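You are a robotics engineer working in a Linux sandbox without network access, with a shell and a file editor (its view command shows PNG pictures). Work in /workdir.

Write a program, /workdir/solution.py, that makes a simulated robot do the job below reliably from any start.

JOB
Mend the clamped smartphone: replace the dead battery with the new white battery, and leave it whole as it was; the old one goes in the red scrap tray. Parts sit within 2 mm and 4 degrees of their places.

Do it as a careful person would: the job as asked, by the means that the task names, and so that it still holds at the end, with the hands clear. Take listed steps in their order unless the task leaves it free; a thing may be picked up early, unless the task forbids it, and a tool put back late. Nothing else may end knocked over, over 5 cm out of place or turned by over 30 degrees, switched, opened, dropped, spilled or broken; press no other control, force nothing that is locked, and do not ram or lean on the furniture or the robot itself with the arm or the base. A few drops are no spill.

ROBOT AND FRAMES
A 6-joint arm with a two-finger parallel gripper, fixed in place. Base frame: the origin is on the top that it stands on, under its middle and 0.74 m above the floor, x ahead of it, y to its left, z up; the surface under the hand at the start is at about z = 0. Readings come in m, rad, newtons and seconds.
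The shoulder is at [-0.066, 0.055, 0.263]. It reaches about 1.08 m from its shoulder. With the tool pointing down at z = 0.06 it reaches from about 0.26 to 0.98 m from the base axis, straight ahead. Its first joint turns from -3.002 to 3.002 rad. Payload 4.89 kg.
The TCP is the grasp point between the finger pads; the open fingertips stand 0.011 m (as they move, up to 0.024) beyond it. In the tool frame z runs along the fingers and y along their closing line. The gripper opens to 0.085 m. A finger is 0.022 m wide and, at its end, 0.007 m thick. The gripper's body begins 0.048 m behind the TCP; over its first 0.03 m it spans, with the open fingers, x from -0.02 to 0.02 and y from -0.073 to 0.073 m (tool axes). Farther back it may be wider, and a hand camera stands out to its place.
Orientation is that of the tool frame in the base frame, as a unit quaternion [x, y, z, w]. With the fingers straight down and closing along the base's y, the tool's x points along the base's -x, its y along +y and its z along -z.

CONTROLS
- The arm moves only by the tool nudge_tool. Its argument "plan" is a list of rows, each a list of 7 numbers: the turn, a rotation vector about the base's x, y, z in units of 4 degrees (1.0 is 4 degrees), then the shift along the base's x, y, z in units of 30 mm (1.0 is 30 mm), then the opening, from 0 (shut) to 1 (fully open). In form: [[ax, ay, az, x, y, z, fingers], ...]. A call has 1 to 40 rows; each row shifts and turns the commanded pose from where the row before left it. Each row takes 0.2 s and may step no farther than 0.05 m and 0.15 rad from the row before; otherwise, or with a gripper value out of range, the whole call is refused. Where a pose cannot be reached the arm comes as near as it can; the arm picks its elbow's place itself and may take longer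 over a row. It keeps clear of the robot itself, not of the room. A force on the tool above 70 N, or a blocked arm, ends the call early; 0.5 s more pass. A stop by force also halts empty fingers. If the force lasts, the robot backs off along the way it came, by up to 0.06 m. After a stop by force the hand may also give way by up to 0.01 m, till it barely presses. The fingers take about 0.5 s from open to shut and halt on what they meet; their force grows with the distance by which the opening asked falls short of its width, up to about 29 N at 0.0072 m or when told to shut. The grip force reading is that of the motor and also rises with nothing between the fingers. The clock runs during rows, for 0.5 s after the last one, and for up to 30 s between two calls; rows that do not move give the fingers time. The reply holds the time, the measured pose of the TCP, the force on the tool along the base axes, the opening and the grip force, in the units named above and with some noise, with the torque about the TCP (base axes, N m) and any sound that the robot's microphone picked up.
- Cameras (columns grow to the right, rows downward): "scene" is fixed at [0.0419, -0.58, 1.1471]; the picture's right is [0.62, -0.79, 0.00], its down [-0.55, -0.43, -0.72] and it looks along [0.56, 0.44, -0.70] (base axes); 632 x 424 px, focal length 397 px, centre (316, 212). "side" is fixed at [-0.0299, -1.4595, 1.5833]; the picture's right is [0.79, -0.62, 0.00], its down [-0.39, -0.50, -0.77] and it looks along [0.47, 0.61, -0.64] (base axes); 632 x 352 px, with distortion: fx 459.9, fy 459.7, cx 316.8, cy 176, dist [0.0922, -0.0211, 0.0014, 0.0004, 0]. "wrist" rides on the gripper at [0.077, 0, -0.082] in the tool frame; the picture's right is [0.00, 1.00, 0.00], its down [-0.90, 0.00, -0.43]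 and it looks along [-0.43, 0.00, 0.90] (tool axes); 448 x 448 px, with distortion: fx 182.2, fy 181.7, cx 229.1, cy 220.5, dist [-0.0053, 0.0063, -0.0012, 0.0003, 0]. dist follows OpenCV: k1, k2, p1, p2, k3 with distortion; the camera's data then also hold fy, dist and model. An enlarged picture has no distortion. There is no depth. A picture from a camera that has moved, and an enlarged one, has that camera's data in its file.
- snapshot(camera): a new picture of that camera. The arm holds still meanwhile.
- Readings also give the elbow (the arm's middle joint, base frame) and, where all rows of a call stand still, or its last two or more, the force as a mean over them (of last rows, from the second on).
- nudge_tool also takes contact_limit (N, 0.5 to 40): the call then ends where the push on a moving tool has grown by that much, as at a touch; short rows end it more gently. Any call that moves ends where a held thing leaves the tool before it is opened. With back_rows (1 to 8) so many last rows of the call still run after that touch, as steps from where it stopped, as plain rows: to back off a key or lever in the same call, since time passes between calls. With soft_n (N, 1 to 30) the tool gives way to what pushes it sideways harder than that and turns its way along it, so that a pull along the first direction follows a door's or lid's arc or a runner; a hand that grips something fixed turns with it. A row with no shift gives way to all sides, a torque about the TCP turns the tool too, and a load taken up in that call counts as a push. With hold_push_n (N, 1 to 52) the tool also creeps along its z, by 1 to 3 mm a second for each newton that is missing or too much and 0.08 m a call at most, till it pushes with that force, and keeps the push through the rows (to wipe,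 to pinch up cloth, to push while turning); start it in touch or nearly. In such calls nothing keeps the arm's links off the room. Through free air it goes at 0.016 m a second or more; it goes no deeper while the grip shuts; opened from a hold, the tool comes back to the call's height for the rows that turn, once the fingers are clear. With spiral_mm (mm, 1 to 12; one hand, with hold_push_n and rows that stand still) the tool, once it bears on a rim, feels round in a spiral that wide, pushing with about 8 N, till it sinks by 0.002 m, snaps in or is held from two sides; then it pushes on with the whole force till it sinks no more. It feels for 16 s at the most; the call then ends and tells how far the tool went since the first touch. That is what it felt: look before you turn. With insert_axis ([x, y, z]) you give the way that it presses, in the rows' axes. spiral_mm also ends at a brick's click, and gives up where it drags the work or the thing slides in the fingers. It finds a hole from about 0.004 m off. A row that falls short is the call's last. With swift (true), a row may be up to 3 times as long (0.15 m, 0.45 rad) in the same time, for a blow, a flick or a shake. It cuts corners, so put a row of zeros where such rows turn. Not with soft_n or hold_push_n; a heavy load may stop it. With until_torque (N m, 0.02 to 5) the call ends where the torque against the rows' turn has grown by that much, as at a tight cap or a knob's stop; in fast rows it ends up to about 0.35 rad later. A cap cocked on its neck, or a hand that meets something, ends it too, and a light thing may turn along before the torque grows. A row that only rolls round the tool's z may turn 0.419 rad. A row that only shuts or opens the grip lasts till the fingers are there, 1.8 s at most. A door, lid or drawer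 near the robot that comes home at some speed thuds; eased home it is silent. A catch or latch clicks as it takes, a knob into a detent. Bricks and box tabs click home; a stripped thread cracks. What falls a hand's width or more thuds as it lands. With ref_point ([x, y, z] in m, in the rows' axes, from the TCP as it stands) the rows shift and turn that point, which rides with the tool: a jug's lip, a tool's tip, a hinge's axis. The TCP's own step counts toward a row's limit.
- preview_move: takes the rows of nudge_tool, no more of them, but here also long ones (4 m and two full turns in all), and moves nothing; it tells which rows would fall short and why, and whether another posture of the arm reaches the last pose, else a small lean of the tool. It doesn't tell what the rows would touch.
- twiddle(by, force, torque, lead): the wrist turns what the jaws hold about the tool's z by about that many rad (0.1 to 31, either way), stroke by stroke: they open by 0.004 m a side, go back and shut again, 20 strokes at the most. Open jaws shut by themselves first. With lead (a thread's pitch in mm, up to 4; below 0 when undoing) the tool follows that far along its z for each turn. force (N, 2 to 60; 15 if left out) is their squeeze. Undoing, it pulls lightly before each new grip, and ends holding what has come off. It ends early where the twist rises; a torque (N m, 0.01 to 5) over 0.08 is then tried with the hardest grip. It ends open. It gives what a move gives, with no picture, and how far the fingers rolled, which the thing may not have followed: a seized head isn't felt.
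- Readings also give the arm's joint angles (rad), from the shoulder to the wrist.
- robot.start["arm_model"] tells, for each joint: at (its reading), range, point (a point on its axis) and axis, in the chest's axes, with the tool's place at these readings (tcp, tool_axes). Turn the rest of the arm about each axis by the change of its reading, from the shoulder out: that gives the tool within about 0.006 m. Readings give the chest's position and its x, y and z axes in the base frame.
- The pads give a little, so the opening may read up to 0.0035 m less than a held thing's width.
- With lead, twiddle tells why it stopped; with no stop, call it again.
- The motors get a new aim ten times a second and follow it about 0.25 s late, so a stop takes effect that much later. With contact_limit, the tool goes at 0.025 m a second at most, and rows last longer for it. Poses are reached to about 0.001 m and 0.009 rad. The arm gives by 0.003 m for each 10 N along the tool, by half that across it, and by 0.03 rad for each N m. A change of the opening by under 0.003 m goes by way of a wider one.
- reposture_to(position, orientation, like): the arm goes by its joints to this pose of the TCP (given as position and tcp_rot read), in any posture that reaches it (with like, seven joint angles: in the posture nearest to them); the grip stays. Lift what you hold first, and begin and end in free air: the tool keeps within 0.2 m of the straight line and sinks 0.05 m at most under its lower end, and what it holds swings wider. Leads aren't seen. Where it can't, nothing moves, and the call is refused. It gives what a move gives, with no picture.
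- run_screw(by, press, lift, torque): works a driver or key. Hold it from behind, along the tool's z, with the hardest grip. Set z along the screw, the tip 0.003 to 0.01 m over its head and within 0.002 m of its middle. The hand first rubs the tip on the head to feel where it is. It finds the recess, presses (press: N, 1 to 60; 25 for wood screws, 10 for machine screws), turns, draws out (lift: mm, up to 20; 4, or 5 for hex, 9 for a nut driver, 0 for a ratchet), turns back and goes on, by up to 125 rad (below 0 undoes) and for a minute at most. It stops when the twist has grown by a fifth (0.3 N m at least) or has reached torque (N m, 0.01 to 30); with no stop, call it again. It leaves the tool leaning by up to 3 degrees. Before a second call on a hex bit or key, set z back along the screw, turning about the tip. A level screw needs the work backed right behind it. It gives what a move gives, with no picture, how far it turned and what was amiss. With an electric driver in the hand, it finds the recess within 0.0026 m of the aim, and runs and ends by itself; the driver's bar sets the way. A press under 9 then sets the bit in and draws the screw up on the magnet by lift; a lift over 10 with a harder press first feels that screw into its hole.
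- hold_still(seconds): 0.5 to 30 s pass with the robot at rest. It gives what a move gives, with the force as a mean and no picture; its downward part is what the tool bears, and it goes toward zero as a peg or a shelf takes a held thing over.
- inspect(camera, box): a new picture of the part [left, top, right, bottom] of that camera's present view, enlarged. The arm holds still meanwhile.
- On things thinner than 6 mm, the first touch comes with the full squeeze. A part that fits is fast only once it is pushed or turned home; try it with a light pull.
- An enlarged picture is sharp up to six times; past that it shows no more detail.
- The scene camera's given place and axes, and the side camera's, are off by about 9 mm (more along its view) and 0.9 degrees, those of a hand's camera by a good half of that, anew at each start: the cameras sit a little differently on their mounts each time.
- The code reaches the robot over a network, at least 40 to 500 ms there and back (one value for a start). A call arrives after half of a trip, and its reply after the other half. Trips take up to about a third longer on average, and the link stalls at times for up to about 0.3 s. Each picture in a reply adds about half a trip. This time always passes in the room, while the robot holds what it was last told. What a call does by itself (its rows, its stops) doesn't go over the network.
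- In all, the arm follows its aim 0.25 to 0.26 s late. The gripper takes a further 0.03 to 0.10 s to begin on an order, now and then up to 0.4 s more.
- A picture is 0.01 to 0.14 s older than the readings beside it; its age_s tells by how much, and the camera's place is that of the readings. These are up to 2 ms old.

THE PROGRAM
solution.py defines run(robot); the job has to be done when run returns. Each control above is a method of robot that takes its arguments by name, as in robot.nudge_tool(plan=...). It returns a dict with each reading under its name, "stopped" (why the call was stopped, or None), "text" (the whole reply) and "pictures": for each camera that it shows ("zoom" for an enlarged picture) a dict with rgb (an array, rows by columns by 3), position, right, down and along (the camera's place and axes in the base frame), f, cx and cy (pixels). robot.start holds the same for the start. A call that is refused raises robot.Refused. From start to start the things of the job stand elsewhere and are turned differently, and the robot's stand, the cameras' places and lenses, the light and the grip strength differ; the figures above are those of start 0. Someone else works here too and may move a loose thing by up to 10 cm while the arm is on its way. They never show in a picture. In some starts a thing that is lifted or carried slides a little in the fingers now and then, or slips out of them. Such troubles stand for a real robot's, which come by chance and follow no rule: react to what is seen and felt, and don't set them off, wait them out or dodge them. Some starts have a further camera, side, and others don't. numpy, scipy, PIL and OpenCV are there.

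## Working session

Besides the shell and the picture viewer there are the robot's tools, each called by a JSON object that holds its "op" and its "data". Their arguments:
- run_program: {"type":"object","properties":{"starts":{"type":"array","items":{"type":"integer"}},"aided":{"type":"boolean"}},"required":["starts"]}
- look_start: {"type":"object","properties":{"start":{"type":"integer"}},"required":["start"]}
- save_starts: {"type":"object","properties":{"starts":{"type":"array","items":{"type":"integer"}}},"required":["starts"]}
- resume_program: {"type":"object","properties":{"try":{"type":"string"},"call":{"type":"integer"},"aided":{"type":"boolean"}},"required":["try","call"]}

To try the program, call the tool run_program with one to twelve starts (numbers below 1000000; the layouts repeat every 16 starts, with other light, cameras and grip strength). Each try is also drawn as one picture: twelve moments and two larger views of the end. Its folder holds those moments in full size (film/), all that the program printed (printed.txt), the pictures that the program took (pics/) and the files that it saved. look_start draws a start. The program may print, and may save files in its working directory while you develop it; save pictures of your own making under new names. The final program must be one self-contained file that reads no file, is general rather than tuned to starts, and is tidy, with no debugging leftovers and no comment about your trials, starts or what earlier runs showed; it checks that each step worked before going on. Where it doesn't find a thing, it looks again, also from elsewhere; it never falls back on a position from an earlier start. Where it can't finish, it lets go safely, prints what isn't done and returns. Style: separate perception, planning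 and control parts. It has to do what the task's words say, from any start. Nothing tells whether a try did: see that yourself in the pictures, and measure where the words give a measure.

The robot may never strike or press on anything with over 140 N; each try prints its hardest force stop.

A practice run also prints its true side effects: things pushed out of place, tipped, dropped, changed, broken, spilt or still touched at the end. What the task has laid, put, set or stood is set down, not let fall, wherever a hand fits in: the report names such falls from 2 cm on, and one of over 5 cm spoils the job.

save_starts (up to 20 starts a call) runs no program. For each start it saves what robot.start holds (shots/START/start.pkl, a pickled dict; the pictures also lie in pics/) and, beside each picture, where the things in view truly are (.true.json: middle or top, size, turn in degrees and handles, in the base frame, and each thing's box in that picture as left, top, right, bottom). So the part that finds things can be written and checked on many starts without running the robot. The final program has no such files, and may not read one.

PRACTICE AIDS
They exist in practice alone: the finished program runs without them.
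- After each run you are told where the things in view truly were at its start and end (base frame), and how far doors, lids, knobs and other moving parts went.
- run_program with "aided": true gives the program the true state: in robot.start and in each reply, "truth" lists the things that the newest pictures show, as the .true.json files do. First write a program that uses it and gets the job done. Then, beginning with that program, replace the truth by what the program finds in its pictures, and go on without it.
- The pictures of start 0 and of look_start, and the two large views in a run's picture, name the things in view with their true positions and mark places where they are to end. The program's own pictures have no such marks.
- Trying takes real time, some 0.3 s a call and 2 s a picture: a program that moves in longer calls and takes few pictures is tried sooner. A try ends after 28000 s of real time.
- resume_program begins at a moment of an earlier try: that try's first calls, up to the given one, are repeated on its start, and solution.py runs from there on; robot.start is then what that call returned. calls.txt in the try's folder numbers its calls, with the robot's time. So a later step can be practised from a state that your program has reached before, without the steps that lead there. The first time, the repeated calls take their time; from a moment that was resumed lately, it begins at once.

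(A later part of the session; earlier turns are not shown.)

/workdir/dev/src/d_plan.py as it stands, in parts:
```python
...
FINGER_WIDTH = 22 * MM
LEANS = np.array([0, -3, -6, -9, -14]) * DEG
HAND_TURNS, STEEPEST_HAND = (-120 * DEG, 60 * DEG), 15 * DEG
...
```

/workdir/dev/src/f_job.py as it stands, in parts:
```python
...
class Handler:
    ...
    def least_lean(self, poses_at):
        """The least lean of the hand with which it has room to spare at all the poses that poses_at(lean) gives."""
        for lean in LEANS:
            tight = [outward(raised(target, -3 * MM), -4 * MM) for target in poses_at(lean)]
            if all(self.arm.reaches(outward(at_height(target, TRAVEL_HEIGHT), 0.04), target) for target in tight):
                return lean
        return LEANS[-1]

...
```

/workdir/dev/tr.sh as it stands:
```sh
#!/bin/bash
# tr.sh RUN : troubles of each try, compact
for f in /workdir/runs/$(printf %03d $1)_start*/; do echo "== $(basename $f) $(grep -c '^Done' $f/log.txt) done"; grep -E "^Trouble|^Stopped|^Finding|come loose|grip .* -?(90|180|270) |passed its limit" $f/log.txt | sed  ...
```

{"op": "run_program", "data": {"starts": [88,104,120,126,133,54,57,58,59,60,61,65]}}

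```text
start 88: the program ran to its end; ended at 355 s after 293 calls; force stops 0; side effects: none; picture: runs/047_start88/film.png
truly, at the start (base frame, m): white battery middle [0.278, -0.358, 0.017], turned -64.0 degrees; camera cover plate middle [0.328, -0.204, 0.032], turned -90.0 degrees; green back cover middle [0.28, -0.204, 0.036], turned -90.0 degrees; red scrap tray top [0.239, -0.523, 0.003], turned -79.0 degrees; leaflet middle [0.486, -0.295, 0.133], turned -93.0 degrees; steel tweezers middle [0.555, -0.624, 0.002], turned -70.0 degrees; battery rest middle [0.272, -0.361, 0.007], turned -64.0 degrees; red scrap tray middle [0.239, -0.523, 0.012], turned -79.0 degrees
truly, at the end (base frame, m): white battery middle [0.275, -0.204, 0.028], turned -90.0 degrees; camera cover plate middle [0.328, -0.204, 0.032], turned -89.0 degrees; green back cover middle [0.28, -0.204, 0.036], turned -90.0 degrees; dead battery middle [0.239, -0.523, 0.007], turned -79.0 degrees; red scrap tray top [0.239, -0.523, 0.003], turned -79.0 degrees; battery rest middle [0.272, -0.361, 0.007], turned -64.0 degrees; leaflet middle [0.486, -0.295, 0.133], turned -93.0 degrees; red scrap tray middle [0.239, -0.523, 0.012], turned -79.0 degrees

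start 104: the program ran to its end; ended at 399 s after 312 calls; force stops 0; side effects: none; picture: runs/047_start104/film.png
truly, at the start (base frame, m): white battery middle [0.278, -0.358, 0.017], turned -64.0 degrees; camera cover plate middle [0.328, -0.204, 0.032], turned -90.0 degrees; green back cover middle [0.28, -0.204, 0.036], turned -90.0 degrees; red scrap tray top [0.239, -0.523, 0.003], turned -79.0 degrees; red scrap tray middle [0.239, -0.523, 0.012], turned -79.0 degrees; battery rest middle [0.272, -0.361, 0.007], turned -64.0 degrees; leaflet middle [0.486, -0.295, 0.133], turned -93.0 degrees
truly, at the end (base frame, m): white battery middle [0.275, -0.204, 0.028], turned -90.0 degrees; camera cover plate middle [0.328, -0.204, 0.032], turned -90.0 degrees; green back cover middle [0.28, -0.204, 0.036], turned -90.0 degrees; dead battery middle [0.239, -0.525, 0.007], turned -80.0 degrees; red scrap tray top [0.239, -0.523, 0.003], turned -79.0 degrees; battery rest middle [0.272, -0.361, 0.007], turned -64.0 degrees; leaflet middle [0.486, -0.295, 0.133], turned -93.0 degrees; red scrap tray middle [0.239, -0.523, 0.012], turned -79.0 degrees

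start 120: the program ran to its end; ended at 601 s after 466 calls; force stops 0; side effects: none; picture: runs/047_start120/film.png
truly, at the start (base frame, m): white battery middle [0.278, -0.358, 0.017], turned -64.0 degrees; camera cover plate middle [0.328, -0.204, 0.032], turned -90.0 degrees; green back cover middle [0.28, -0.204, 0.036], turned -90.0 degrees; red scrap tray top [0.239, -0.523, 0.003], turned -79.0 degrees; leaflet middle [0.486, -0.295, 0.133], turned -93.0 degrees; battery rest middle [0.272, -0.361, 0.007], turned -64.0 degrees; red scrap tray middle [0.239, -0.523, 0.012], turned -79.0 degrees; steel tweezers middle [0.555, -0.624, 0.002], turned -70.0 degrees
truly, at the end (base frame, m): white battery middle [0.275, -0.204, 0.028], turned -90.0 degrees; camera cover plate middle [0.328, -0.204, 0.032], turned -89.0 degrees; green back cover middle [0.28, -0.204, 0.036], turned -90.0 degrees; dead battery middle [0.238, -0.531, 0.007], turned -82.0 degrees; red scrap tray top [0.238, -0.531, 0.003], turned -81.0 degrees; battery rest middle [0.272, -0.361, 0.007], turned -64.0 degrees; leaflet middle [0.486, -0.295, 0.133], turned -93.0 degrees; red scrap tray middle [0.238, -0.531, 0.012], turned -81.0 degrees

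start 126: the program ran to its end; ended at 451 s after 394 calls; force stops 0; side effects: none; picture: runs/047_start126/film.png
truly, at the start (base frame, m): white battery middle [0.219, -0.409, 0.017], turned -105.0 degrees; camera cover plate middle [0.228, -0.254, 0.032], turned -90.0 degrees; green back cover middle [0.18, -0.254, 0.036], turned -90.0 degrees; red scrap tray top [0.083, -0.546, 0.003], turned -90.0 degrees; red scrap tray middle [0.083, -0.546, 0.012], turned -90.0 degrees; battery rest middle [0.213, -0.407, 0.007], turned -105.0 degrees
truly, at the end (base frame, m): camera cover plate middle [0.228, -0.254, 0.032], turned -89.0 degrees; green back cover middle [0.18, -0.254, 0.036], turned -90.0 degrees; dead battery middle [0.084, -0.545, 0.007], turned -90.0 degrees; red scrap tray top [0.083, -0.546, 0.003], turned -90.0 degrees; battery rest middle [0.213, -0.407, 0.007], turned -105.0 degrees; red scrap tray middle [0.083, -0.546, 0.012], turned -90.0 degrees; leaflet middle [0.44, -0.169, 0.133], turned -88.0 degrees

start 133: the program ran to its end; ended at 369 s after 345 calls; force stops 0; side effects: none; picture: runs/047_start133/film.png
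truly, at the start (base frame, m): white battery middle [0.198, -0.42, 0.017], turned -75.0 degrees; camera cover plate middle [0.228, -0.254, 0.032], turned -90.0 degrees; green back cover middle [0.18, -0.254, 0.036], turned -90.0 degrees; red scrap tray top [0.184, -0.56, 0.003], turned -88.0 degrees; red scrap tray middle [0.184, -0.56, 0.012], turned -88.0 degrees; battery rest middle [0.192, -0.422, 0.007], turned -75.0 degrees
truly, at the end (base frame, m): white battery middle [0.175, -0.254, 0.028], turned -90.0 degrees; camera cover plate middle [0.228, -0.254, 0.032], turned -89.0 degrees; green back cover middle [0.18, -0.254, 0.036], turned -90.0 degrees; dead battery middle [0.186, -0.56, 0.007], turned -89.0 degrees; red scrap tray top [0.184, -0.56, 0.003], turned -88.0 degrees; battery rest middle [0.192, -0.422, 0.007], turned -75.0 degrees; red scrap tray middle [0.184, -0.56, 0.012], turned -88.0 degrees; leaflet middle [0.417, -0.296, 0.133], turned -95.0 degrees

start 54: the simulator could not run this start; take another

start 57: the program ran to its end; ended at 355 s after 319 calls; force stops 0; side effects: none; picture: runs/047_start57/film.png
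truly, at the start (base frame, m): white battery middle [0.403, 0.305, 0.017], turned -32.0 degrees; camera cover plate middle [0.254, 0.328, 0.032], turned 0.0 degrees; green back cover middle [0.254, 0.28, 0.036], turned 0.0 degrees; red scrap tray top [0.591, 0.336, 0.003], turned -26.0 degrees; red scrap tray middle [0.591, 0.336, 0.012], turned -26.0 degrees; battery rest middle [0.4, 0.299, 0.007], turned -32.0 degrees
truly, at the end (base frame, m): white battery middle [0.254, 0.275, 0.028], turned 0.0 degrees; camera cover plate middle [0.254, 0.328, 0.032], turned 0.0 degrees; green back cover middle [0.254, 0.28, 0.036], turned 0.0 degrees; dead battery middle [0.592, 0.335, 0.007], turned -26.0 degrees; red scrap tray top [0.591, 0.336, 0.003], turned -26.0 degrees; battery rest middle [0.4, 0.299, 0.007], turned -32.0 degrees; red scrap tray middle [0.591, 0.336, 0.012], turned -26.0 degrees; leaflet middle [0.181, 0.533, 0.133], turned 12.0 degrees

start 58: the program ran to its end; ended at 514 s after 305 calls; force stops 0; side effects: none; picture: runs/047_start58/film.png
truly, at the start (base frame, m): white battery middle [0.438, 0.265, 0.017], turned -32.0 degrees; camera cover plate middle [0.303, 0.328, 0.032], turned 0.0 degrees; green back cover middle [0.303, 0.28, 0.036], turned 0.0 degrees; red scrap tray top [0.627, 0.327, 0.003], turned -30.0 degrees; red scrap tray middle [0.627, 0.327, 0.012], turned -30.0 degrees; battery rest middle [0.435, 0.26, 0.007], turned -32.0 degrees; leaflet middle [0.263, 0.508, 0.133], turned 10.0 degrees; steel tweezers middle [0.723, 0.555, 0.002], turned 20.0 degrees
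truly, at the end (base frame, m): white battery middle [0.303, 0.275, 0.028], turned 0.0 degrees; camera cover plate middle [0.303, 0.328, 0.032], turned 0.0 degrees; green back cover middle [0.303, 0.28, 0.036], turned 0.0 degrees; dead battery middle [0.627, 0.329, 0.007], turned -30.0 degrees; red scrap tray top [0.627, 0.327, 0.003], turned -30.0 degrees; battery rest middle [0.435, 0.26, 0.007], turned -32.0 degrees; red scrap tray middle [0.627, 0.327, 0.012], turned -30.0 degrees; leaflet middle [0.263, 0.508, 0.133], turned 10.0 degrees

start 59: the program ran to its end; ended at 365 s after 291 calls; force stops 0; side effects: none; picture: runs/047_start59/film.png
truly, at the start (base frame, m): white battery middle [0.556, 0.263, 0.017], turned -7.0 degrees; camera cover plate middle [0.404, 0.278, 0.032], turned 0.0 degrees; green back cover middle [0.404, 0.23, 0.036], turned 0.0 degrees; red scrap tray top [0.723, 0.231, 0.003], turned -7.0 degrees; battery rest middle [0.556, 0.257, 0.007], turned -7.0 degrees; red scrap tray middle [0.723, 0.231, 0.012], turned -7.0 degrees; leaflet middle [0.459, 0.497, 0.133], turned -4.0 degrees
truly, at the end (base frame, m): white battery middle [0.404, 0.225, 0.028], turned 0.0 degrees; camera cover plate middle [0.404, 0.278, 0.032], turned 0.0 degrees; green back cover middle [0.404, 0.23, 0.036], turned 0.0 degrees; dead battery middle [0.723, 0.23, 0.007], turned -7.0 degrees; red scrap tray top [0.723, 0.231, 0.003], turned -7.0 degrees; battery rest middle [0.555, 0.257, 0.007], turned -7.0 degrees; red scrap tray middle [0.723, 0.231, 0.012], turned -7.0 degrees; leaflet middle [0.459, 0.497, 0.133], turned -4.0 degrees

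start 60: the program ran to its end; ended at 391 s after 289 calls; force stops 0; side effects: none; picture: runs/047_start60/film.png
truly, at the start (base frame, m): white battery middle [0.45, 0.252, 0.017], turned -13.0 degrees; camera cover plate middle [0.303, 0.278, 0.032], turned 0.0 degrees; green back cover middle [0.303, 0.23, 0.036], turned 0.0 degrees; red scrap tray top [0.586, 0.275, 0.003], turned -8.0 degrees; red scrap tray middle [0.586, 0.275, 0.012], turned -8.0 degrees; battery rest middle [0.449, 0.246, 0.007], turned -13.0 degrees
truly, at the end (base frame, m): white battery middle [0.303, 0.225, 0.028], turned 0.0 degrees; camera cover plate middle [0.303, 0.278, 0.032], turned 0.0 degrees; green back cover middle [0.303, 0.23, 0.036], turned 0.0 degrees; dead battery middle [0.587, 0.275, 0.007], turned -8.0 degrees; red scrap tray top [0.586, 0.275, 0.003], turned -8.0 degrees; battery rest middle [0.449, 0.246, 0.007], turned -13.0 degrees; red scrap tray middle [0.586, 0.275, 0.012], turned -8.0 degrees; leaflet middle [0.33, 0.494, 0.133], turned -5.0 degrees

start 61: the program ran to its end; ended at 375 s after 292 calls; force stops 0; side effects: none; picture: runs/047_start61/film.png
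truly, at the start (base frame, m): white battery middle [0.559, 0.157, 0.017], turned -22.0 degrees; camera cover plate middle [0.404, 0.228, 0.032], turned 0.0 degrees; green back cover middle [0.404, 0.18, 0.036], turned 0.0 degrees; red scrap tray top [0.705, 0.235, 0.003], turned 5.0 degrees; leaflet middle [0.491, 0.453, 0.133], turned 6.0 degrees
truly, at the end (base frame, m): white battery middle [0.404, 0.175, 0.028], turned 0.0 degrees; camera cover plate middle [0.404, 0.228, 0.032], turned 0.0 degrees; green back cover middle [0.404, 0.18, 0.036], turned 0.0 degrees; dead battery middle [0.705, 0.234, 0.007], turned 4.0 degrees; red scrap tray top [0.705, 0.235, 0.003], turned 5.0 degrees; battery rest middle [0.557, 0.151, 0.007], turned -22.0 degrees; red scrap tray middle [0.705, 0.235, 0.012], turned 5.0 degrees; leaflet middle [0.491, 0.453, 0.133], turned 6.0 degrees

start 65: the program ran to its end; ended at 359 s after 315 calls; force stops 0; side effects: none; picture: runs/047_start65/film.png
truly, at the start (base frame, m): white battery middle [0.555, 0.198, 0.017], turned 34.0 degrees; camera cover plate middle [0.404, 0.228, 0.032], turned 0.0 degrees; green back cover middle [0.404, 0.18, 0.036], turned 0.0 degrees; red scrap tray top [0.703, 0.288, 0.003], turned -2.0 degrees; battery rest middle [0.559, 0.193, 0.007], turned 34.0 degrees; leaflet middle [0.337, 0.415, 0.133], turned 10.0 degrees; red scrap tray middle [0.703, 0.288, 0.012], turned -2.0 degrees
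truly, at the end (base frame, m): white battery middle [0.404, 0.175, 0.028], turned 0.0 degrees; camera cover plate middle [0.404, 0.228, 0.032], turned -1.0 degrees; green back cover middle [0.404, 0.18, 0.036], turned 0.0 degrees; dead battery middle [0.703, 0.288, 0.007], turned -2.0 degrees; red scrap tray top [0.703, 0.288, 0.003], turned -2.0 degrees; battery rest middle [0.559, 0.193, 0.007], turned 34.0 degrees; red scrap tray middle [0.703, 0.288, 0.012], turned -2.0 degrees; leaflet middle [0.337, 0.415, 0.133], turned 10.0 degrees
```

```bash
cd /workdir/dev; ./tr.sh 47; for d in /workdir/runs/047_*; do echo $(basename $d) $(grep spots $d/log.txt | sed -E 's/.*spots \[(array\(\[[^]]*\]\))?.*/\1/; s/array//; s/[ ().]//g'); done
```

```text
== 047_start104 7 done
== 047_start120 7 done
      1 dead battery: it slipped out of the fingers.
      1     grip [-3.  0. -4.] -90 misses 0
      1 dead battery: the fingers did not close on it.
      1     grip [10.  0. -4.] -90 misses 1
      1 dead battery: it slipped out of the fingers.
      1     grip [-15.   0.  -4.] -90 misses 2
      1 new battery: it slipped out of the fingers.
== 047_start126 7 done
      1 new battery: a move was stopped (out of reach).
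      1 new battery: it is no longer where it was.
== 047_start133 7 done
      1 back cover: it is no longer where it was.
== 047_start57 7 done
== 047_start58 7 done
== 047_start59 7 done
== 047_start60 7 done
== 047_start61 7 done
== 047_start65 7 done
      1 dead battery: it slipped out of the fingers.
      1 back cover: it is no longer where it was.
== 047_start88 7 done
047_start104 [181,-166] [277,-171] [444,39] [442,39] [440,64] [464,-4]
047_start120 [181,-161] [281,-171] [444,28] [440,52] [449,36] [452,25] [463,-73] [449,53] [451,35] [448,64] [467,4]
047_start126 [427,-2] [133,-65] [254,38] [253,36] [525,0] [523,-1] [293,35] [533,-1]
047_start133 [443,2] [205,-115] [292,-131] [292,-132] [296,-116]
047_start57 [120,-136] [216,-77] [215,-159] [211,-159] [215,-146] [224,-120]
047_start58 [117,-176] [217,-90] [210,-177] [212,-177] [215,-158] [224,-137]
047_start59 [119,-122] [-116,50] [2,-165] [-0,-160] [-0,-144] [223,-165]
047_start60 [118,-135] [215,-83] [212,-165] [209,-165] [215,-148] [220,-136]
047_start61 [252,-124] [1,-144] [109,-145] [110,-146] [88,-146] [440,-2]
047_start65 [117,-142] [1,-150] [210,-103] [210,-102] [1,-216] [218,-141] [183,-140]
047_start88 [179,-164] [280,-170] [440,48] [440,51] [440,55] [460,12]
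```

```bash
cd /workdir/runs; sed -n '/pick dead battery/,/Done: put/p' 047_start120/log.txt | grep -v -E "unreach|spots|locate|search" | cut -c1-165; echo; grep -B8 -A12 "out of reach" 047_start126/log.txt | cut -c1-165
```

```text
  pick dead battery t=135.1 call=105 cpu=9
    grip [ 0.    0.26 -4.  ] 0 misses 0
    sight dead battery: v27 q 0.95 [ -0.18 -11.01  30.01] yaw -0.02 tilt [ 0.01 -0.37] 
    feel short 0.4 lateral [-0.09 -0.15] F [ 0.24 -0.18 -0.18]
      [159.8] [  0.17 -10.56  46.2 ] yaw -0.15 tilt [-0.34 -0.34] F [ 0.04 -0.16  0.71] T [-0.02, 0.01, -0.02] o 0.0552 ['pop']  
    fingers 53 -> 55.2 ff 8.3 F [ 0.04 -0.16  0.71] z 46.2
      [161.1] [ -0.03 -10.66  46.3 ] yaw -0.15 tilt [-0.34 -0.34] F [0.   0.   1.53] T [0.03, -0.04, 0.0] o 0.0552 ['snap']  
    fingers 46 -> 55.2 ff 36.4 F [0.   0.   1.53] z 46.3
      [163.1] [ 0.27 -9.86 62.6 ] yaw -0.15 tilt [ 0. -0.] F [-0.51  0.1  -0.38] T [0.05, 0.01, -0.01] o 0.0552 ['pop']  
    sight dead battery: v28 q 0.96 [  0.26 -10.27  46.55] yaw 0.12 tilt [ 0.47 -0.01] 
    held [-0.13  0.15  0.28] [-0.04 -0.49 -0.23] ff 36.3
  scrap  t=163.1 call=129 cpu=10
      [167.4] [268.65 -41.85  63.6 ] yaw 8.79 tilt [-0.55 -0.27] F [0.5 0.6 0.4] T [-0.02, 0.02, 0.01] o 0.0492  stopped in row 16: the held thing left the tool; the
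Trouble with the dead battery: it slipped out of the fingers.
  recover  t=167.4 call=131 cpu=10
    fingers 65 -> 64.8 ff 0.1 F [-0.15  0.09 -0.13] z 63.5
    sight scrap tray: v30 q 0.84 [319.56 -41.42  23.5 ] yaw 10.57 tilt [0. 0.] 
    sight dead battery: NONE
    sight dead battery: v34 q 0.98 [235.67 -36.69  17.99] yaw 10.92 tilt [-28.1   -5.08] 
  pick dead battery t=183.6 call=146 cpu=15
    grip [-3.  0. -4.] -90 misses 0
    sight dead battery: v35 q 0.92 [236.84 -37.16  17.43] yaw 10.79 tilt [-29.79  -5.59] 
    feel short 0.1 lateral [0.83 0.32] F [-0.06  0.61  1.33]
    fingers 69 -> 69.4 ff 0.3 F [-0.23  0.01  0.82] z 27.7
    fingers 62 -> 60.7 ff 3.9 F [-0.38 -0.51  2.64] z 27.9
Trouble with the dead battery: the fingers did not close on it.
  recover  t=211.2 call=167 cpu=15
    fingers 66 -> 65.6 ff 0.0 F [-0.26 -0.12 -0.03] z 26.8
    sight scrap tray: v36 q 1.00 [325.29 -42.62  23.5 ] yaw 9.43 tilt [0. 0.] 
    sight dead battery: NONE
    sight dead battery: v39 q 0.98 [221.16 -41.9    7.04] yaw -14.66 tilt [ 5.24 -2.27] 
  pick dead battery t=229.3 call=182 cpu=18
    grip [10.  0. -4.] -90 misses 1
    sight dead battery: v40 q 0.97 [221.71 -42.54   7.96] yaw -14.36 tilt [ 5.8  -1.73] 
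    feel short -0.2 lateral [-0.38  0.22] F [ 0.32 -0.31  0.04]
      [254.7] [234.04 -45.93  21.4 ] yaw -104.35 tilt [ 5.34 -2.22] F [-0.76  0.43  5.82] T [0.04, 0.15, -0.01] o 0.07  stopped in row 3: the held thing left the too
Trouble with the dead battery: it slipped out of the fingers.
  recover  t=254.7 call=201 cpu=19
    fingers 75 -> 75.2 ff 0.0 F [-0.01  0.16  0.39] z 22.6
    sight scrap tray: v41 q 1.00 [326.91 -42.84  23.5 ] yaw 8.80 tilt [0. 0.] 
    sight dead battery: v42 q 0.98 [221.48 -40.26   6.73] yaw -16.07 tilt [ 5.17 -2.33] 
  pick dead battery t=267.4 call=210 cpu=19
    grip [-15.   0.  -4.] -90 misses 2
    sight dead battery: v43 q 0.97 [221.77 -41.16   7.59] yaw -15.70 tilt [ 5.73 -1.81] 
    feel short 0.1 lateral [-0.12 -0.18] F [-0.13  0.03  0.01]
    fingers 69 -> 71.6 ff 7.7 F [-0.86  0.18  4.55] z 22.3
    fingers 62 -> 71.6 ff 36.5 F [-0.61  1.34  6.08] z 22.3
    sight dead battery: v44 q 0.96 [222.01 -41.44  48.84] yaw -15.17 tilt [ 4.79 -1.3 ] 
    held [-0.2   0.08  1.84] [ -0.37   0.81 -90.72] ff 35.8
  park  t=296.9 call=232 cpu=19
    sight dead battery: v45 q 0.97 [453.46  26.57  46.71] yaw 0.26 tilt [ 0.27 -0.11] 
    held [-0.13  0.06  1.67] [ -0.24   0.67 -90.71] ff 36.0
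      [309.5] [437.29  24.53  17.8 ] yaw -91.01 tilt [ 0.56 -0.25] F [-0.1  0.1  0.9] T [-0.03, 0.03, -0.01] o 0.0716  stopped in row 32: the force on the tool chang
    feel short 3.4 lateral [ 0.1  -0.75] F [-0.1  0.1  0.9]
    fingers 81 -> 81.0 ff 0.0 F [-0.07  0.02  0.06] z 17.8
    sight scrap tray: v46 q 1.00 [326.82 -42.92  23.5 ] yaw 8.78 tilt [0. 0.] 
    sight dead battery: v47 q 0.97 [452.    25.21   3.91] yaw 0.11 tilt [-0.06 -0.49] 
  pick dead battery t=322.5 call=247 cpu=20
    grip [ 0.  0. -4.] 0 misses 0
    sight dead battery: v48 q 0.99 [451.91  25.04   4.41] yaw 0.06 tilt [-0.06 -0.  ] 
    feel short 0.1 lateral [-0.48  0.02] F [-0.16  0.02 -0.4 ]
    fingers 53 -> 55.6 ff 6.8 F [-0.01 -0.3  -0.14] z 20.3
    fingers 46 -> 55.6 ff 36.4 F [-0.06 -0.14  0.46] z 20.4
    sight dead battery: v49 q 0.98 [452.6   25.52  47.2 ] yaw -0.05 tilt [-0.13  0.06] 
    held [0.03 0.19 0.12] [-0.2   0.09 -0.11] ff 36.0
  scrap  t=352.1 call=269 cpu=20
    sight dead battery: v50 q 0.98 [327.61 -49.43  47.66] yaw 8.96 tilt [0.06 0.21] 
    held [0.04 0.18 0.17] [-0.26  0.07 -0.13] ff 35.6
    sight scrap tray: v51 q 1.00 [326.6 -42.4  23.5] yaw 8.82 tilt [0. 0.] 
      [363.8] [327.94 -47.59  24.9 ] yaw 8.34 tilt [0.44 0.26] F [-0.1  0.2  1.1] T [-0.01, 0.03, -0.02] o 0.0552  stopped in row 30: the force on the tool changed b
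    feel short 5.0 lateral [-0.47 -0.49] F [-0.1  0.2  1.1]
    fingers 65 -> 65.0 ff 0.0 F [-0.06  0.07  0.  ] z 24.9
    sight scrap tray: v52 q 1.00 [326.7  -42.73  23.5 ] yaw 8.80 tilt [0. 0.] 
    sight dead battery: v53 q 0.97 [328.1  -47.76   7.79] yaw 8.48 tilt [ 0.22 -0.57] 
Done: put the dead battery in the scrap tray.

    fingers 46 -> 55.3 ff 39.5 F [0.05 0.08 0.41] z 34.5
    search v33 new battery n3 r0.02: q 0.83 [153.76  33.88  46.71] yaw -15.65 tilt [ 1.42 -0.5 ]
    sight new battery: v34 q 0.83 [153.76  33.88  46.71] yaw -15.65 tilt [ 1.43 -0.5 ] 
    held [-0.58  1.21 -0.29] [-3.15 -1.63  0.05] ff 40.0
  seat  t=208.5 call=182 cpu=12
    sight new battery: v35 q 0.89 [ 0.53 -9.19 46.37] yaw 0.11 tilt [0.08 0.04] 
    held [-0.58  1.23 -0.35] [-3.05 -1.66 -0.01] ff 39.1
      [213.7] [-0.03 -7.95 61.8 ] yaw 0.08 tilt [-1.61  3.09] F [ 0.3  0.7 -1.1] T [0.01, 0.0, 0.01] o 0.0553   SHORT
Trouble with the new battery: a move was stopped (out of reach).
  recover  t=213.7 call=186 cpu=12
  park  t=214.9 call=187 cpu=12
    search v36 new battery n3 r0.02: q 0.82 [254.48  35.71  47.  ] yaw 0.05 tilt [ 0.02 -0.07]
    sight new battery: v37 q 0.83 [254.48  35.7   47.01] yaw 0.05 tilt [ 0.02 -0.07] 
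    held [-0.57  1.22 -0.29] [-3.15 -1.61  0.05] ff 39.3
      [227.6] [253.21  37.7   21.6 ] yaw 0.08 tilt [-1.61  3.09] F [ 0.2 -0.4  0.6] T [0.04, 0.0, 0.03] o 0.0553  stopped in row 30: the force on the tool changed by
    feel short 5.1 lateral [ 0.24 -0.55] F [ 0.2 -0.4  0.6]
    fingers 65 -> 65.3 ff 0.1 F [ 0.05 -0.08  0.04] z 21.5
  locate new battery t=232.2 call=195 cpu=13
    sight new battery: v38 q 0.96 [253.69  36.19   4.9 ] yaw 0.10 tilt [ 0.06 -0.04] 
  pick new battery t=234.9 call=199 cpu=13
    grip [ 0.  0. -4.] 0 misses 0
```

```bash
cd /workdir/runs; for s in 036_start30 041_start46 041_start78 045_start94 045_start110 047_start126 036_start37 041_start53 041_start69 041_start85 045_start101 045_start117 047_start133; do echo $s $(grep -E "^  pick|^    lean|^  press" $s/log.txt | sed -E 's/ +pick (.).*/|\1/; s/ +press.*/P/; s/ +lean //' | tr -d '\n'); done; grep -A14 "pick new battery t=1" 047_start126/log.txt | cut -c1-150
```

```text
036_start30 |b|c|d-6.0|n-6.0P-3.0|c|c-3.0P|bP
041_start46 |b-3.0|c|d-6.0|n-6.0P-3.0|cP|b-3.0P
041_start78 |b-3.0|c|d-6.0|n-6.0P-3.0|cP|b-3.0P
045_start94 |b|c|d-3.0|n-3.0P-3.0|cP|bP
045_start110 |b-3.0|c|d-6.0|n-6.0P-3.0|c|c-14.0P|bP
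047_start126 |b|c|d-3.0|n-3.0|n-6.0|n-6.0P-3.0|cP|b-3.0P
036_start37 |b-3.0|c-3.0|d-6.0|n-6.0P-3.0|cP|bP
041_start53 |b-3.0|c|d-3.0|n-6.0P-3.0|cP|bP
041_start69 |b|c|d-6.0|n-6.0P-3.0|cP|b-3.0P
041_start85 |b|c|d-6.0|n-3.0P-3.0|cP|bP
045_start101 |b|c|d-6.0|n-3.0P-3.0|cP|bP
045_start117 |b-3.0|c|d-6.0|n-3.0P-3.0|cP|b-3.0P
047_start133 |b-3.0|c|d-6.0|n-6.0P-3.0|cP|b|b-3.0P
  pick new battery t=183.8 call=157 cpu=11
    grip [ 0.  0. -4.] 0 misses 0
    unreachable ['[ 126.62 -149.24   20.77] yaw -0.00 tilt']
    spots [array([253.,  36.]), array([325.,  40.]), array([525.,   0.])]
    unreachable ['[ 29.94   9.1  100.  ] yaw -0.00 tilt [0', '[ -3.33 -13.12  42.77] yaw -0.00 tilt [0']
    lean -3.0
    sight new battery: v32 q 0.97 [153.48  33.32  18.8 ] yaw -15.26 tilt [ 0.13 -0.09] 
    feel short -0.1 lateral [ 0.01 -0.17] F [-0.19 -0.04 -0.11]
    fingers 53 -> 55.3 ff 12.0 F [-0.03 -0.01 -0.03] z 34.4
    fingers 46 -> 55.3 ff 39.5 F [0.05 0.08 0.41] z 34.5
    search v33 new battery n3 r0.02: q 0.83 [153.76  33.88  46.71] yaw -15.65 tilt [ 1.42 -0.5 ]
    sight new battery: v34 q 0.83 [153.76  33.88  46.71] yaw -15.65 tilt [ 1.43 -0.5 ] 
    held [-0.58  1.21 -0.29] [-3.15 -1.63  0.05] ff 40.0
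  seat  t=208.5 call=182 cpu=12
    sight new battery: v35 q 0.89 [ 0.53 -9.19 46.37] yaw 0.11 tilt [0.08 0.04] 
```

```bash
cd /workdir/dev/src; sed -i 's/^LEANS = np.array(\[0, -3, -6, -9, -14\]) \* DEG/LEANS = np.array([0, -2, -4, -6, -8, -11, -14]) * DEG/' d_plan.py; sed -i 's/outward(raised(target, -3 \* MM), -4 \* MM)/outward(raised(target, -3 * MM), -7 * MM)/' f_job.py; grep -n "^LEANS" d_plan.py; grep -n "tight = " f_job.py; cd ..; ./build.sh z_debug.py
```

```text
11:LEANS = np.array([0, -2, -4, -6, -8, -11, -14]) * DEG
129:            tight = [outward(raised(target, -3 * MM), -7 * MM) for target in poses_at(lean)]
1280 /workdir/solution.py
```

{"op": "run_program", "data": {"starts": [142,158,174,190,149,165,181,136,70,63,64,73]}}

```text
start 142: the program ran to its end; ended at 464 s after 376 calls; force stops 0; side effects: none; picture: runs/048_start142/film.png
truly, at the start (base frame, m): white battery middle [0.219, -0.409, 0.017], turned -105.0 degrees; camera cover plate middle [0.228, -0.254, 0.032], turned -90.0 degrees; green back cover middle [0.18, -0.254, 0.036], turned -90.0 degrees; red scrap tray top [0.084, -0.546, 0.003], turned -90.0 degrees; leaflet middle [0.44, -0.169, 0.133], turned -88.0 degrees; battery rest middle [0.213, -0.407, 0.007], turned -105.0 degrees; steel tweezers middle [0.455, -0.674, 0.002], turned -70.0 degrees
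truly, at the end (base frame, m): white battery middle [0.175, -0.254, 0.028], turned -90.0 degrees; camera cover plate middle [0.228, -0.254, 0.032], turned -90.0 degrees; green back cover middle [0.18, -0.254, 0.036], turned -90.0 degrees; dead battery middle [0.085, -0.545, 0.007], turned -90.0 degrees; red scrap tray top [0.084, -0.546, 0.003], turned -90.0 degrees; battery rest middle [0.213, -0.407, 0.007], turned -105.0 degrees; red scrap tray middle [0.084, -0.546, 0.012], turned -90.0 degrees; leaflet middle [0.44, -0.169, 0.133], turned -88.0 degrees

start 158: the program ran to its end; ended at 474 s after 342 calls; force stops 0; side effects: none; picture: runs/048_start158/film.png
truly, at the start (base frame, m): white battery middle [0.219, -0.409, 0.017], turned -105.0 degrees; camera cover plate middle [0.228, -0.254, 0.032], turned -90.0 degrees; green back cover middle [0.18, -0.254, 0.036], turned -90.0 degrees; red scrap tray top [0.084, -0.546, 0.003], turned -90.0 degrees; battery rest middle [0.213, -0.407, 0.007], turned -105.0 degrees; leaflet middle [0.44, -0.169, 0.133], turned -88.0 degrees; steel tweezers middle [0.455, -0.674, 0.002], turned -70.0 degrees; red scrap tray middle [0.084, -0.546, 0.012], turned -90.0 degrees
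truly, at the end (base frame, m): white battery middle [0.175, -0.254, 0.028], turned -90.0 degrees; camera cover plate middle [0.228, -0.254, 0.032], turned -90.0 degrees; green back cover middle [0.18, -0.254, 0.036], turned -90.0 degrees; dead battery middle [0.084, -0.548, 0.007], turned -90.0 degrees; red scrap tray top [0.084, -0.546, 0.003], turned -90.0 degrees; battery rest middle [0.213, -0.407, 0.007], turned -105.0 degrees; red scrap tray middle [0.084, -0.546, 0.012], turned -90.0 degrees; leaflet middle [0.44, -0.169, 0.133], turned -88.0 degrees

start 174: the program ran to its end; ended at 370 s after 362 calls; force stops 0; side effects: none; picture: runs/048_start174/film.png
truly, at the start (base frame, m): white battery middle [0.219, -0.409, 0.017], turned -105.0 degrees; camera cover plate middle [0.228, -0.254, 0.032], turned -90.0 degrees; green back cover middle [0.18, -0.254, 0.036], turned -90.0 degrees; red scrap tray top [0.084, -0.546, 0.003], turned -90.0 degrees; red scrap tray middle [0.084, -0.546, 0.012], turned -90.0 degrees; battery rest middle [0.213, -0.407, 0.007], turned -105.0 degrees
truly, at the end (base frame, m): white battery middle [0.175, -0.254, 0.028], turned -90.0 degrees; camera cover plate middle [0.228, -0.254, 0.032], turned -89.0 degrees; green back cover middle [0.18, -0.254, 0.036], turned -90.0 degrees; dead battery middle [0.084, -0.547, 0.007], turned -90.0 degrees; red scrap tray top [0.084, -0.546, 0.003], turned -90.0 degrees; battery rest middle [0.213, -0.407, 0.007], turned -105.0 degrees; red scrap tray middle [0.084, -0.546, 0.012], turned -90.0 degrees; leaflet middle [0.44, -0.169, 0.133], turned -88.0 degrees

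start 190: the program ran to its end; ended at 846 s after 1129 calls; force stops 0; side effects: none; picture: runs/048_start190/film.png
truly, at the start (base frame, m): white battery middle [0.219, -0.409, 0.017], turned -105.0 degrees; camera cover plate middle [0.228, -0.254, 0.032], turned -90.0 degrees; green back cover middle [0.18, -0.254, 0.036], turned -90.0 degrees; red scrap tray top [0.084, -0.546, 0.003], turned -90.0 degrees; leaflet middle [0.44, -0.169, 0.133], turned -88.0 degrees; battery rest middle [0.213, -0.407, 0.007], turned -105.0 degrees
truly, at the end (base frame, m): white battery middle [0.175, -0.254, 0.028], turned -90.0 degrees; camera cover plate middle [0.031, -0.335, 0.003], turned -89.0 degrees; green back cover middle [0.181, -0.679, 0.011], turned -90.0 degrees; dead battery middle [0.084, -0.546, 0.007], turned -90.0 degrees; red scrap tray top [0.084, -0.546, 0.003], turned -90.0 degrees; battery rest middle [0.213, -0.407, 0.007], turned -105.0 degrees; red scrap tray middle [0.084, -0.546, 0.012], turned -90.0 degrees; leaflet middle [0.44, -0.169, 0.133], turned -88.0 degrees
Stopped: no attempt to fit the camera cover plate worked. Not done: fit the camera cover plate; fit the back cover; leave the dead battery in the scrap tray.

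start 149: the program ran to its end; ended at 476 s after 330 calls; force stops 0; side effects: none; picture: runs/048_start149/film.png
truly, at the start (base frame, m): white battery middle [0.198, -0.42, 0.017], turned -75.0 degrees; camera cover plate middle [0.228, -0.254, 0.032], turned -90.0 degrees; green back cover middle [0.18, -0.254, 0.036], turned -90.0 degrees; red scrap tray top [0.184, -0.56, 0.003], turned -88.0 degrees; leaflet middle [0.417, -0.296, 0.133], turned -95.0 degrees; battery rest middle [0.192, -0.422, 0.007], turned -75.0 degrees; red scrap tray middle [0.184, -0.56, 0.012], turned -88.0 degrees; steel tweezers middle [0.455, -0.674, 0.002], turned -70.0 degrees
truly, at the end (base frame, m): white battery middle [0.175, -0.254, 0.028], turned -90.0 degrees; camera cover plate middle [0.228, -0.254, 0.032], turned -89.0 degrees; green back cover middle [0.18, -0.254, 0.036], turned -90.0 degrees; dead battery middle [0.183, -0.56, 0.007], turned -89.0 degrees; red scrap tray top [0.184, -0.56, 0.003], turned -88.0 degrees; battery rest middle [0.192, -0.422, 0.007], turned -75.0 degrees; red scrap tray middle [0.184, -0.56, 0.012], turned -88.0 degrees; leaflet middle [0.417, -0.296, 0.133], turned -95.0 degrees

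start 165: the program ran to its end; ended at 403 s after 370 calls; force stops 0; side effects: none; picture: runs/048_start165/film.png
truly, at the start (base frame, m): white battery middle [0.198, -0.42, 0.017], turned -75.0 degrees; camera cover plate middle [0.228, -0.254, 0.032], turned -90.0 degrees; green back cover middle [0.18, -0.254, 0.036], turned -90.0 degrees; red scrap tray top [0.184, -0.56, 0.003], turned -88.0 degrees; red scrap tray middle [0.184, -0.56, 0.012], turned -88.0 degrees; battery rest middle [0.192, -0.422, 0.007], turned -75.0 degrees
truly, at the end (base frame, m): white battery middle [0.175, -0.254, 0.028], turned -90.0 degrees; camera cover plate middle [0.228, -0.254, 0.032], turned -90.0 degrees; green back cover middle [0.18, -0.254, 0.036], turned -90.0 degrees; dead battery middle [0.184, -0.56, 0.007], turned -88.0 degrees; red scrap tray top [0.184, -0.56, 0.003], turned -88.0 degrees; battery rest middle [0.192, -0.422, 0.007], turned -75.0 degrees; red scrap tray middle [0.184, -0.56, 0.012], turned -88.0 degrees; leaflet middle [0.417, -0.296, 0.133], turned -95.0 degrees

start 181: the program ran to its end; ended at 610 s after 516 calls; force stops 0; side effects: none; picture: runs/048_start181/film.png
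truly, at the start (base frame, m): white battery middle [0.198, -0.42, 0.017], turned -75.0 degrees; camera cover plate middle [0.228, -0.254, 0.032], turned -90.0 degrees; green back cover middle [0.18, -0.254, 0.036], turned -90.0 degrees; red scrap tray top [0.184, -0.56, 0.003], turned -88.0 degrees; leaflet middle [0.417, -0.296, 0.133], turned -95.0 degrees; battery rest middle [0.192, -0.422, 0.007], turned -75.0 degrees; red scrap tray middle [0.184, -0.56, 0.012], turned -88.0 degrees; steel tweezers middle [0.455, -0.674, 0.002], turned -70.0 degrees
truly, at the end (base frame, m): white battery middle [0.175, -0.254, 0.028], turned -90.0 degrees; camera cover plate middle [0.228, -0.254, 0.032], turned -90.0 degrees; green back cover middle [0.18, -0.254, 0.036], turned -90.0 degrees; dead battery middle [0.185, -0.561, 0.007], turned -88.0 degrees; red scrap tray top [0.184, -0.56, 0.003], turned -88.0 degrees; battery rest middle [0.192, -0.422, 0.007], turned -75.0 degrees; red scrap tray middle [0.184, -0.56, 0.012], turned -88.0 degrees; leaflet middle [0.417, -0.296, 0.133], turned -95.0 degrees

start 136: the program ran to its end; ended at 379 s after 314 calls; force stops 0; side effects: none; picture: runs/048_start136/film.png
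truly, at the start (base frame, m): white battery middle [0.278, -0.358, 0.017], turned -64.0 degrees; camera cover plate middle [0.328, -0.204, 0.032], turned -90.0 degrees; green back cover middle [0.28, -0.204, 0.036], turned -90.0 degrees; red scrap tray top [0.239, -0.523, 0.003], turned -79.0 degrees; red scrap tray middle [0.239, -0.523, 0.012], turned -79.0 degrees; battery rest middle [0.272, -0.361, 0.007], turned -64.0 degrees; leaflet middle [0.486, -0.295, 0.133], turned -93.0 degrees
truly, at the end (base frame, m): white battery middle [0.275, -0.204, 0.028], turned -90.0 degrees; camera cover plate middle [0.328, -0.204, 0.032], turned -90.0 degrees; green back cover middle [0.28, -0.204, 0.036], turned -90.0 degrees; dead battery middle [0.239, -0.525, 0.007], turned -80.0 degrees; red scrap tray top [0.239, -0.524, 0.003], turned -79.0 degrees; battery rest middle [0.272, -0.361, 0.007], turned -64.0 degrees; leaflet middle [0.486, -0.295, 0.133], turned -93.0 degrees; red scrap tray middle [0.239, -0.524, 0.012], turned -79.0 degrees

start 70: the program ran to its end; ended at 674 s after 427 calls; force stops 0; side effects: none; picture: runs/048_start70/film.png
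truly, at the start (base frame, m): white battery middle [0.45, 0.186, 0.017], turned 0.0 degrees; camera cover plate middle [0.304, 0.228, 0.032], turned 0.0 degrees; green back cover middle [0.304, 0.18, 0.036], turned 0.0 degrees; red scrap tray top [0.632, 0.19, 0.003], turned 12.0 degrees; leaflet middle [0.242, 0.416, 0.133], turned 7.0 degrees; battery rest middle [0.45, 0.18, 0.007], turned 0.0 degrees; red scrap tray middle [0.632, 0.19, 0.012], turned 12.0 degrees
truly, at the end (base frame, m): white battery middle [0.304, 0.175, 0.028], turned 0.0 degrees; camera cover plate middle [0.304, 0.228, 0.032], turned 0.0 degrees; green back cover middle [0.304, 0.18, 0.036], turned 0.0 degrees; dead battery middle [0.633, 0.191, 0.007], turned 12.0 degrees; red scrap tray top [0.632, 0.19, 0.003], turned 12.0 degrees; battery rest middle [0.45, 0.18, 0.007], turned 0.0 degrees; red scrap tray middle [0.632, 0.19, 0.012], turned 12.0 degrees; leaflet middle [0.242, 0.416, 0.133], turned 7.0 degrees

start 63: the program ran to its end; ended at 464 s after 296 calls; force stops 0; side effects: none; picture: runs/048_start63/film.png
truly, at the start (base frame, m): white battery middle [0.48, 0.334, 0.017], turned 20.0 degrees; camera cover plate middle [0.354, 0.328, 0.032], turned 0.0 degrees; green back cover middle [0.354, 0.28, 0.036], turned 0.0 degrees; red scrap tray top [0.521, 0.154, 0.003], turned 6.0 degrees; leaflet middle [0.485, 0.528, 0.133], turned 2.0 degrees; battery rest middle [0.482, 0.328, 0.007], turned 20.0 degrees; red scrap tray middle [0.521, 0.154, 0.012], turned 6.0 degrees
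truly, at the end (base frame, m): white battery middle [0.354, 0.275, 0.028], turned 0.0 degrees; camera cover plate middle [0.354, 0.328, 0.032], turned 0.0 degrees; green back cover middle [0.354, 0.28, 0.036], turned 0.0 degrees; dead battery middle [0.522, 0.154, 0.007], turned 7.0 degrees; red scrap tray top [0.521, 0.154, 0.003], turned 6.0 degrees; red scrap tray middle [0.521, 0.154, 0.012], turned 6.0 degrees; battery rest middle [0.482, 0.328, 0.007], turned 20.0 degrees; leaflet middle [0.485, 0.528, 0.133], turned 2.0 degrees

start 64: the program ran to its end; ended at 378 s after 294 calls; force stops 0; side effects: none; picture: runs/048_start64/film.png
truly, at the start (base frame, m): white battery middle [0.557, 0.326, 0.017], turned -16.0 degrees; camera cover plate middle [0.404, 0.328, 0.032], turned 0.0 degrees; green back cover middle [0.404, 0.28, 0.036], turned 0.0 degrees; red scrap tray top [0.73, 0.222, 0.003], turned -32.0 degrees; leaflet middle [0.304, 0.515, 0.133], turned 8.0 degrees; amber tape roll middle [-0.016, 0.575, 0.01], turned 0.0 degrees; battery rest middle [0.555, 0.32, 0.007], turned -16.0 degrees
truly, at the end (base frame, m): white battery middle [0.404, 0.275, 0.028], turned 0.0 degrees; camera cover plate middle [0.404, 0.328, 0.032], turned 0.0 degrees; green back cover middle [0.404, 0.28, 0.036], turned 0.0 degrees; dead battery middle [0.731, 0.222, 0.007], turned -32.0 degrees; red scrap tray top [0.73, 0.222, 0.003], turned -32.0 degrees; battery rest middle [0.555, 0.32, 0.007], turned -16.0 degrees; red scrap tray middle [0.73, 0.222, 0.012], turned -32.0 degrees; leaflet middle [0.304, 0.515, 0.133], turned 8.0 degrees

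start 73: the program ran to its end; ended at 390 s after 315 calls; force stops 0; side effects: none; picture: runs/048_start73/film.png
truly, at the start (base frame, m): white battery middle [0.403, 0.305, 0.017], turned -32.0 degrees; camera cover plate middle [0.254, 0.328, 0.032], turned 0.0 degrees; green back cover middle [0.254, 0.28, 0.036], turned 0.0 degrees; red scrap tray top [0.591, 0.336, 0.003], turned -26.0 degrees; leaflet middle [0.182, 0.533, 0.133], turned 12.0 degrees; amber tape roll middle [-0.166, 0.575, 0.01], turned 0.0 degrees
truly, at the end (base frame, m): white battery middle [0.254, 0.275, 0.028], turned 0.0 degrees; camera cover plate middle [0.254, 0.328, 0.032], turned 0.0 degrees; green back cover middle [0.254, 0.28, 0.036], turned 0.0 degrees; dead battery middle [0.592, 0.335, 0.007], turned -26.0 degrees; red scrap tray top [0.591, 0.336, 0.003], turned -26.0 degrees; battery rest middle [0.4, 0.299, 0.007], turned -32.0 degrees; red scrap tray middle [0.591, 0.336, 0.012], turned -26.0 degrees; leaflet middle [0.182, 0.533, 0.133], turned 12.0 degrees
```

```bash
cd /workdir/dev; ./tr.sh 48; cd ../runs; for s in 048_start1[4-9]*; do echo $s $(grep -E "^  pick|^    lean|^  press" $s/log.txt | sed -E 's/ +pick (.).*/|\1/; s/ +press.*/P/; s/ +lean //' | tr -d '\n'); done
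```

```text
== 048_start136 7 done
== 048_start142 7 done
      1 camera cover plate: it is no longer where it was.
== 048_start149 7 done
== 048_start158 7 done
== 048_start165 7 done
      1 dead battery: the fingers did not close on it.
== 048_start174 7 done
      1 camera cover plate: it is no longer where it was.
== 048_start181 7 done
      1 back cover: it does not go into its seat.
== 048_start190 4 done
      1 camera cover plate: it is no longer where it was.
      1 camera cover plate: a move was stopped (out of reach).
      1     grip [-18.   2.   1.] -90 misses 2
      1 camera cover plate: it lies out of reach.
      2 camera cover plate: a move was stopped (out of reach).
      1     grip [-18.   2.   1.] -90 misses 5
      1 camera cover plate: it lies out of reach.
      2 camera cover plate: a move was stopped (out of reach).
      1     grip [-18.   2.   1.] -90 misses 8
      1 camera cover plate: it lies out of reach.
      2 camera cover plate: a move was stopped (out of reach).
      1     grip [-18.   2.   1.] -90 misses 11
      1 camera cover plate: it lies out of reach.
      2 camera cover plate: a move was stopped (out of reach).
      1     grip [-18.   2.   1.] -90 misses 14
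      1 camera cover plate: it lies out of reach.
      2 camera cover plate: a move was stopped (out of reach).
      1     grip [-18.   2.   1.] -90 misses 17
      1 camera cover plate: it lies out of reach.
      2 camera cover plate: a move was stopped (out of reach).
      1     grip [-18.   2.   1.] -90 misses 20
      1 camera cover plate: it lies out of reach.
      2 camera cover plate: a move was stopped (out of reach).
      1     grip [-18.   2.   1.] -90 misses 23
      1 camera cover plate: it lies out of reach.
      1 Stopped: no attempt to fit the camera cover plate worked. Not done: fit the camera cover plate; fit the back c
== 048_start63 7 done
== 048_start64 7 done
== 048_start70 7 done
      1 dead battery: it slipped out of the fingers.
      1 camera cover plate: it slipped out of the fingers.
      1     grip [-18.   2.   1.] -90 misses 0
      1 back cover: it is no longer where it was.
== 048_start73 7 done
048_start142 |b-4.0|c|d-4.0|n-4.0P-4.0|c|c-8.0P|b-4.0P
048_start149 |b-4.0|c|d-6.0|n-6.0P-4.0|cP|b-4.0P
048_start158 |b-2.0|c|d-6.0|n-6.0P-4.0|cP|b-4.0P-2.0
048_start165 |b-2.0|c-2.0|d-4.0|d-6.0|n-6.0P-4.0|cP|b-2.0P-2.0
048_start174 |b-4.0|c-4.0|d-6.0|n-6.0P-4.0|c|c-11.0P|b-2.0P-2.0
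048_start181 |b-2.0|c-4.0|d-6.0|n-6.0P-4.0|cP|cP|b-2.0|b-2.0P-2.0
048_start190 |b-4.0|c|d-6.0|n-6.0P-4.0|c|c-14.0|c-14.0|c-14.0|c-14.0|c-14.0|c-14.0|c-14.0|c-14.0|c-14.0|c-14.0|c-14.0|c-14.0|c-14.0|c-14.0|c-14.0|c-14.0|c-14.0|c-14.0|c-14.0|c-14.0|c-14.0|c-14.0|c-14.0
```

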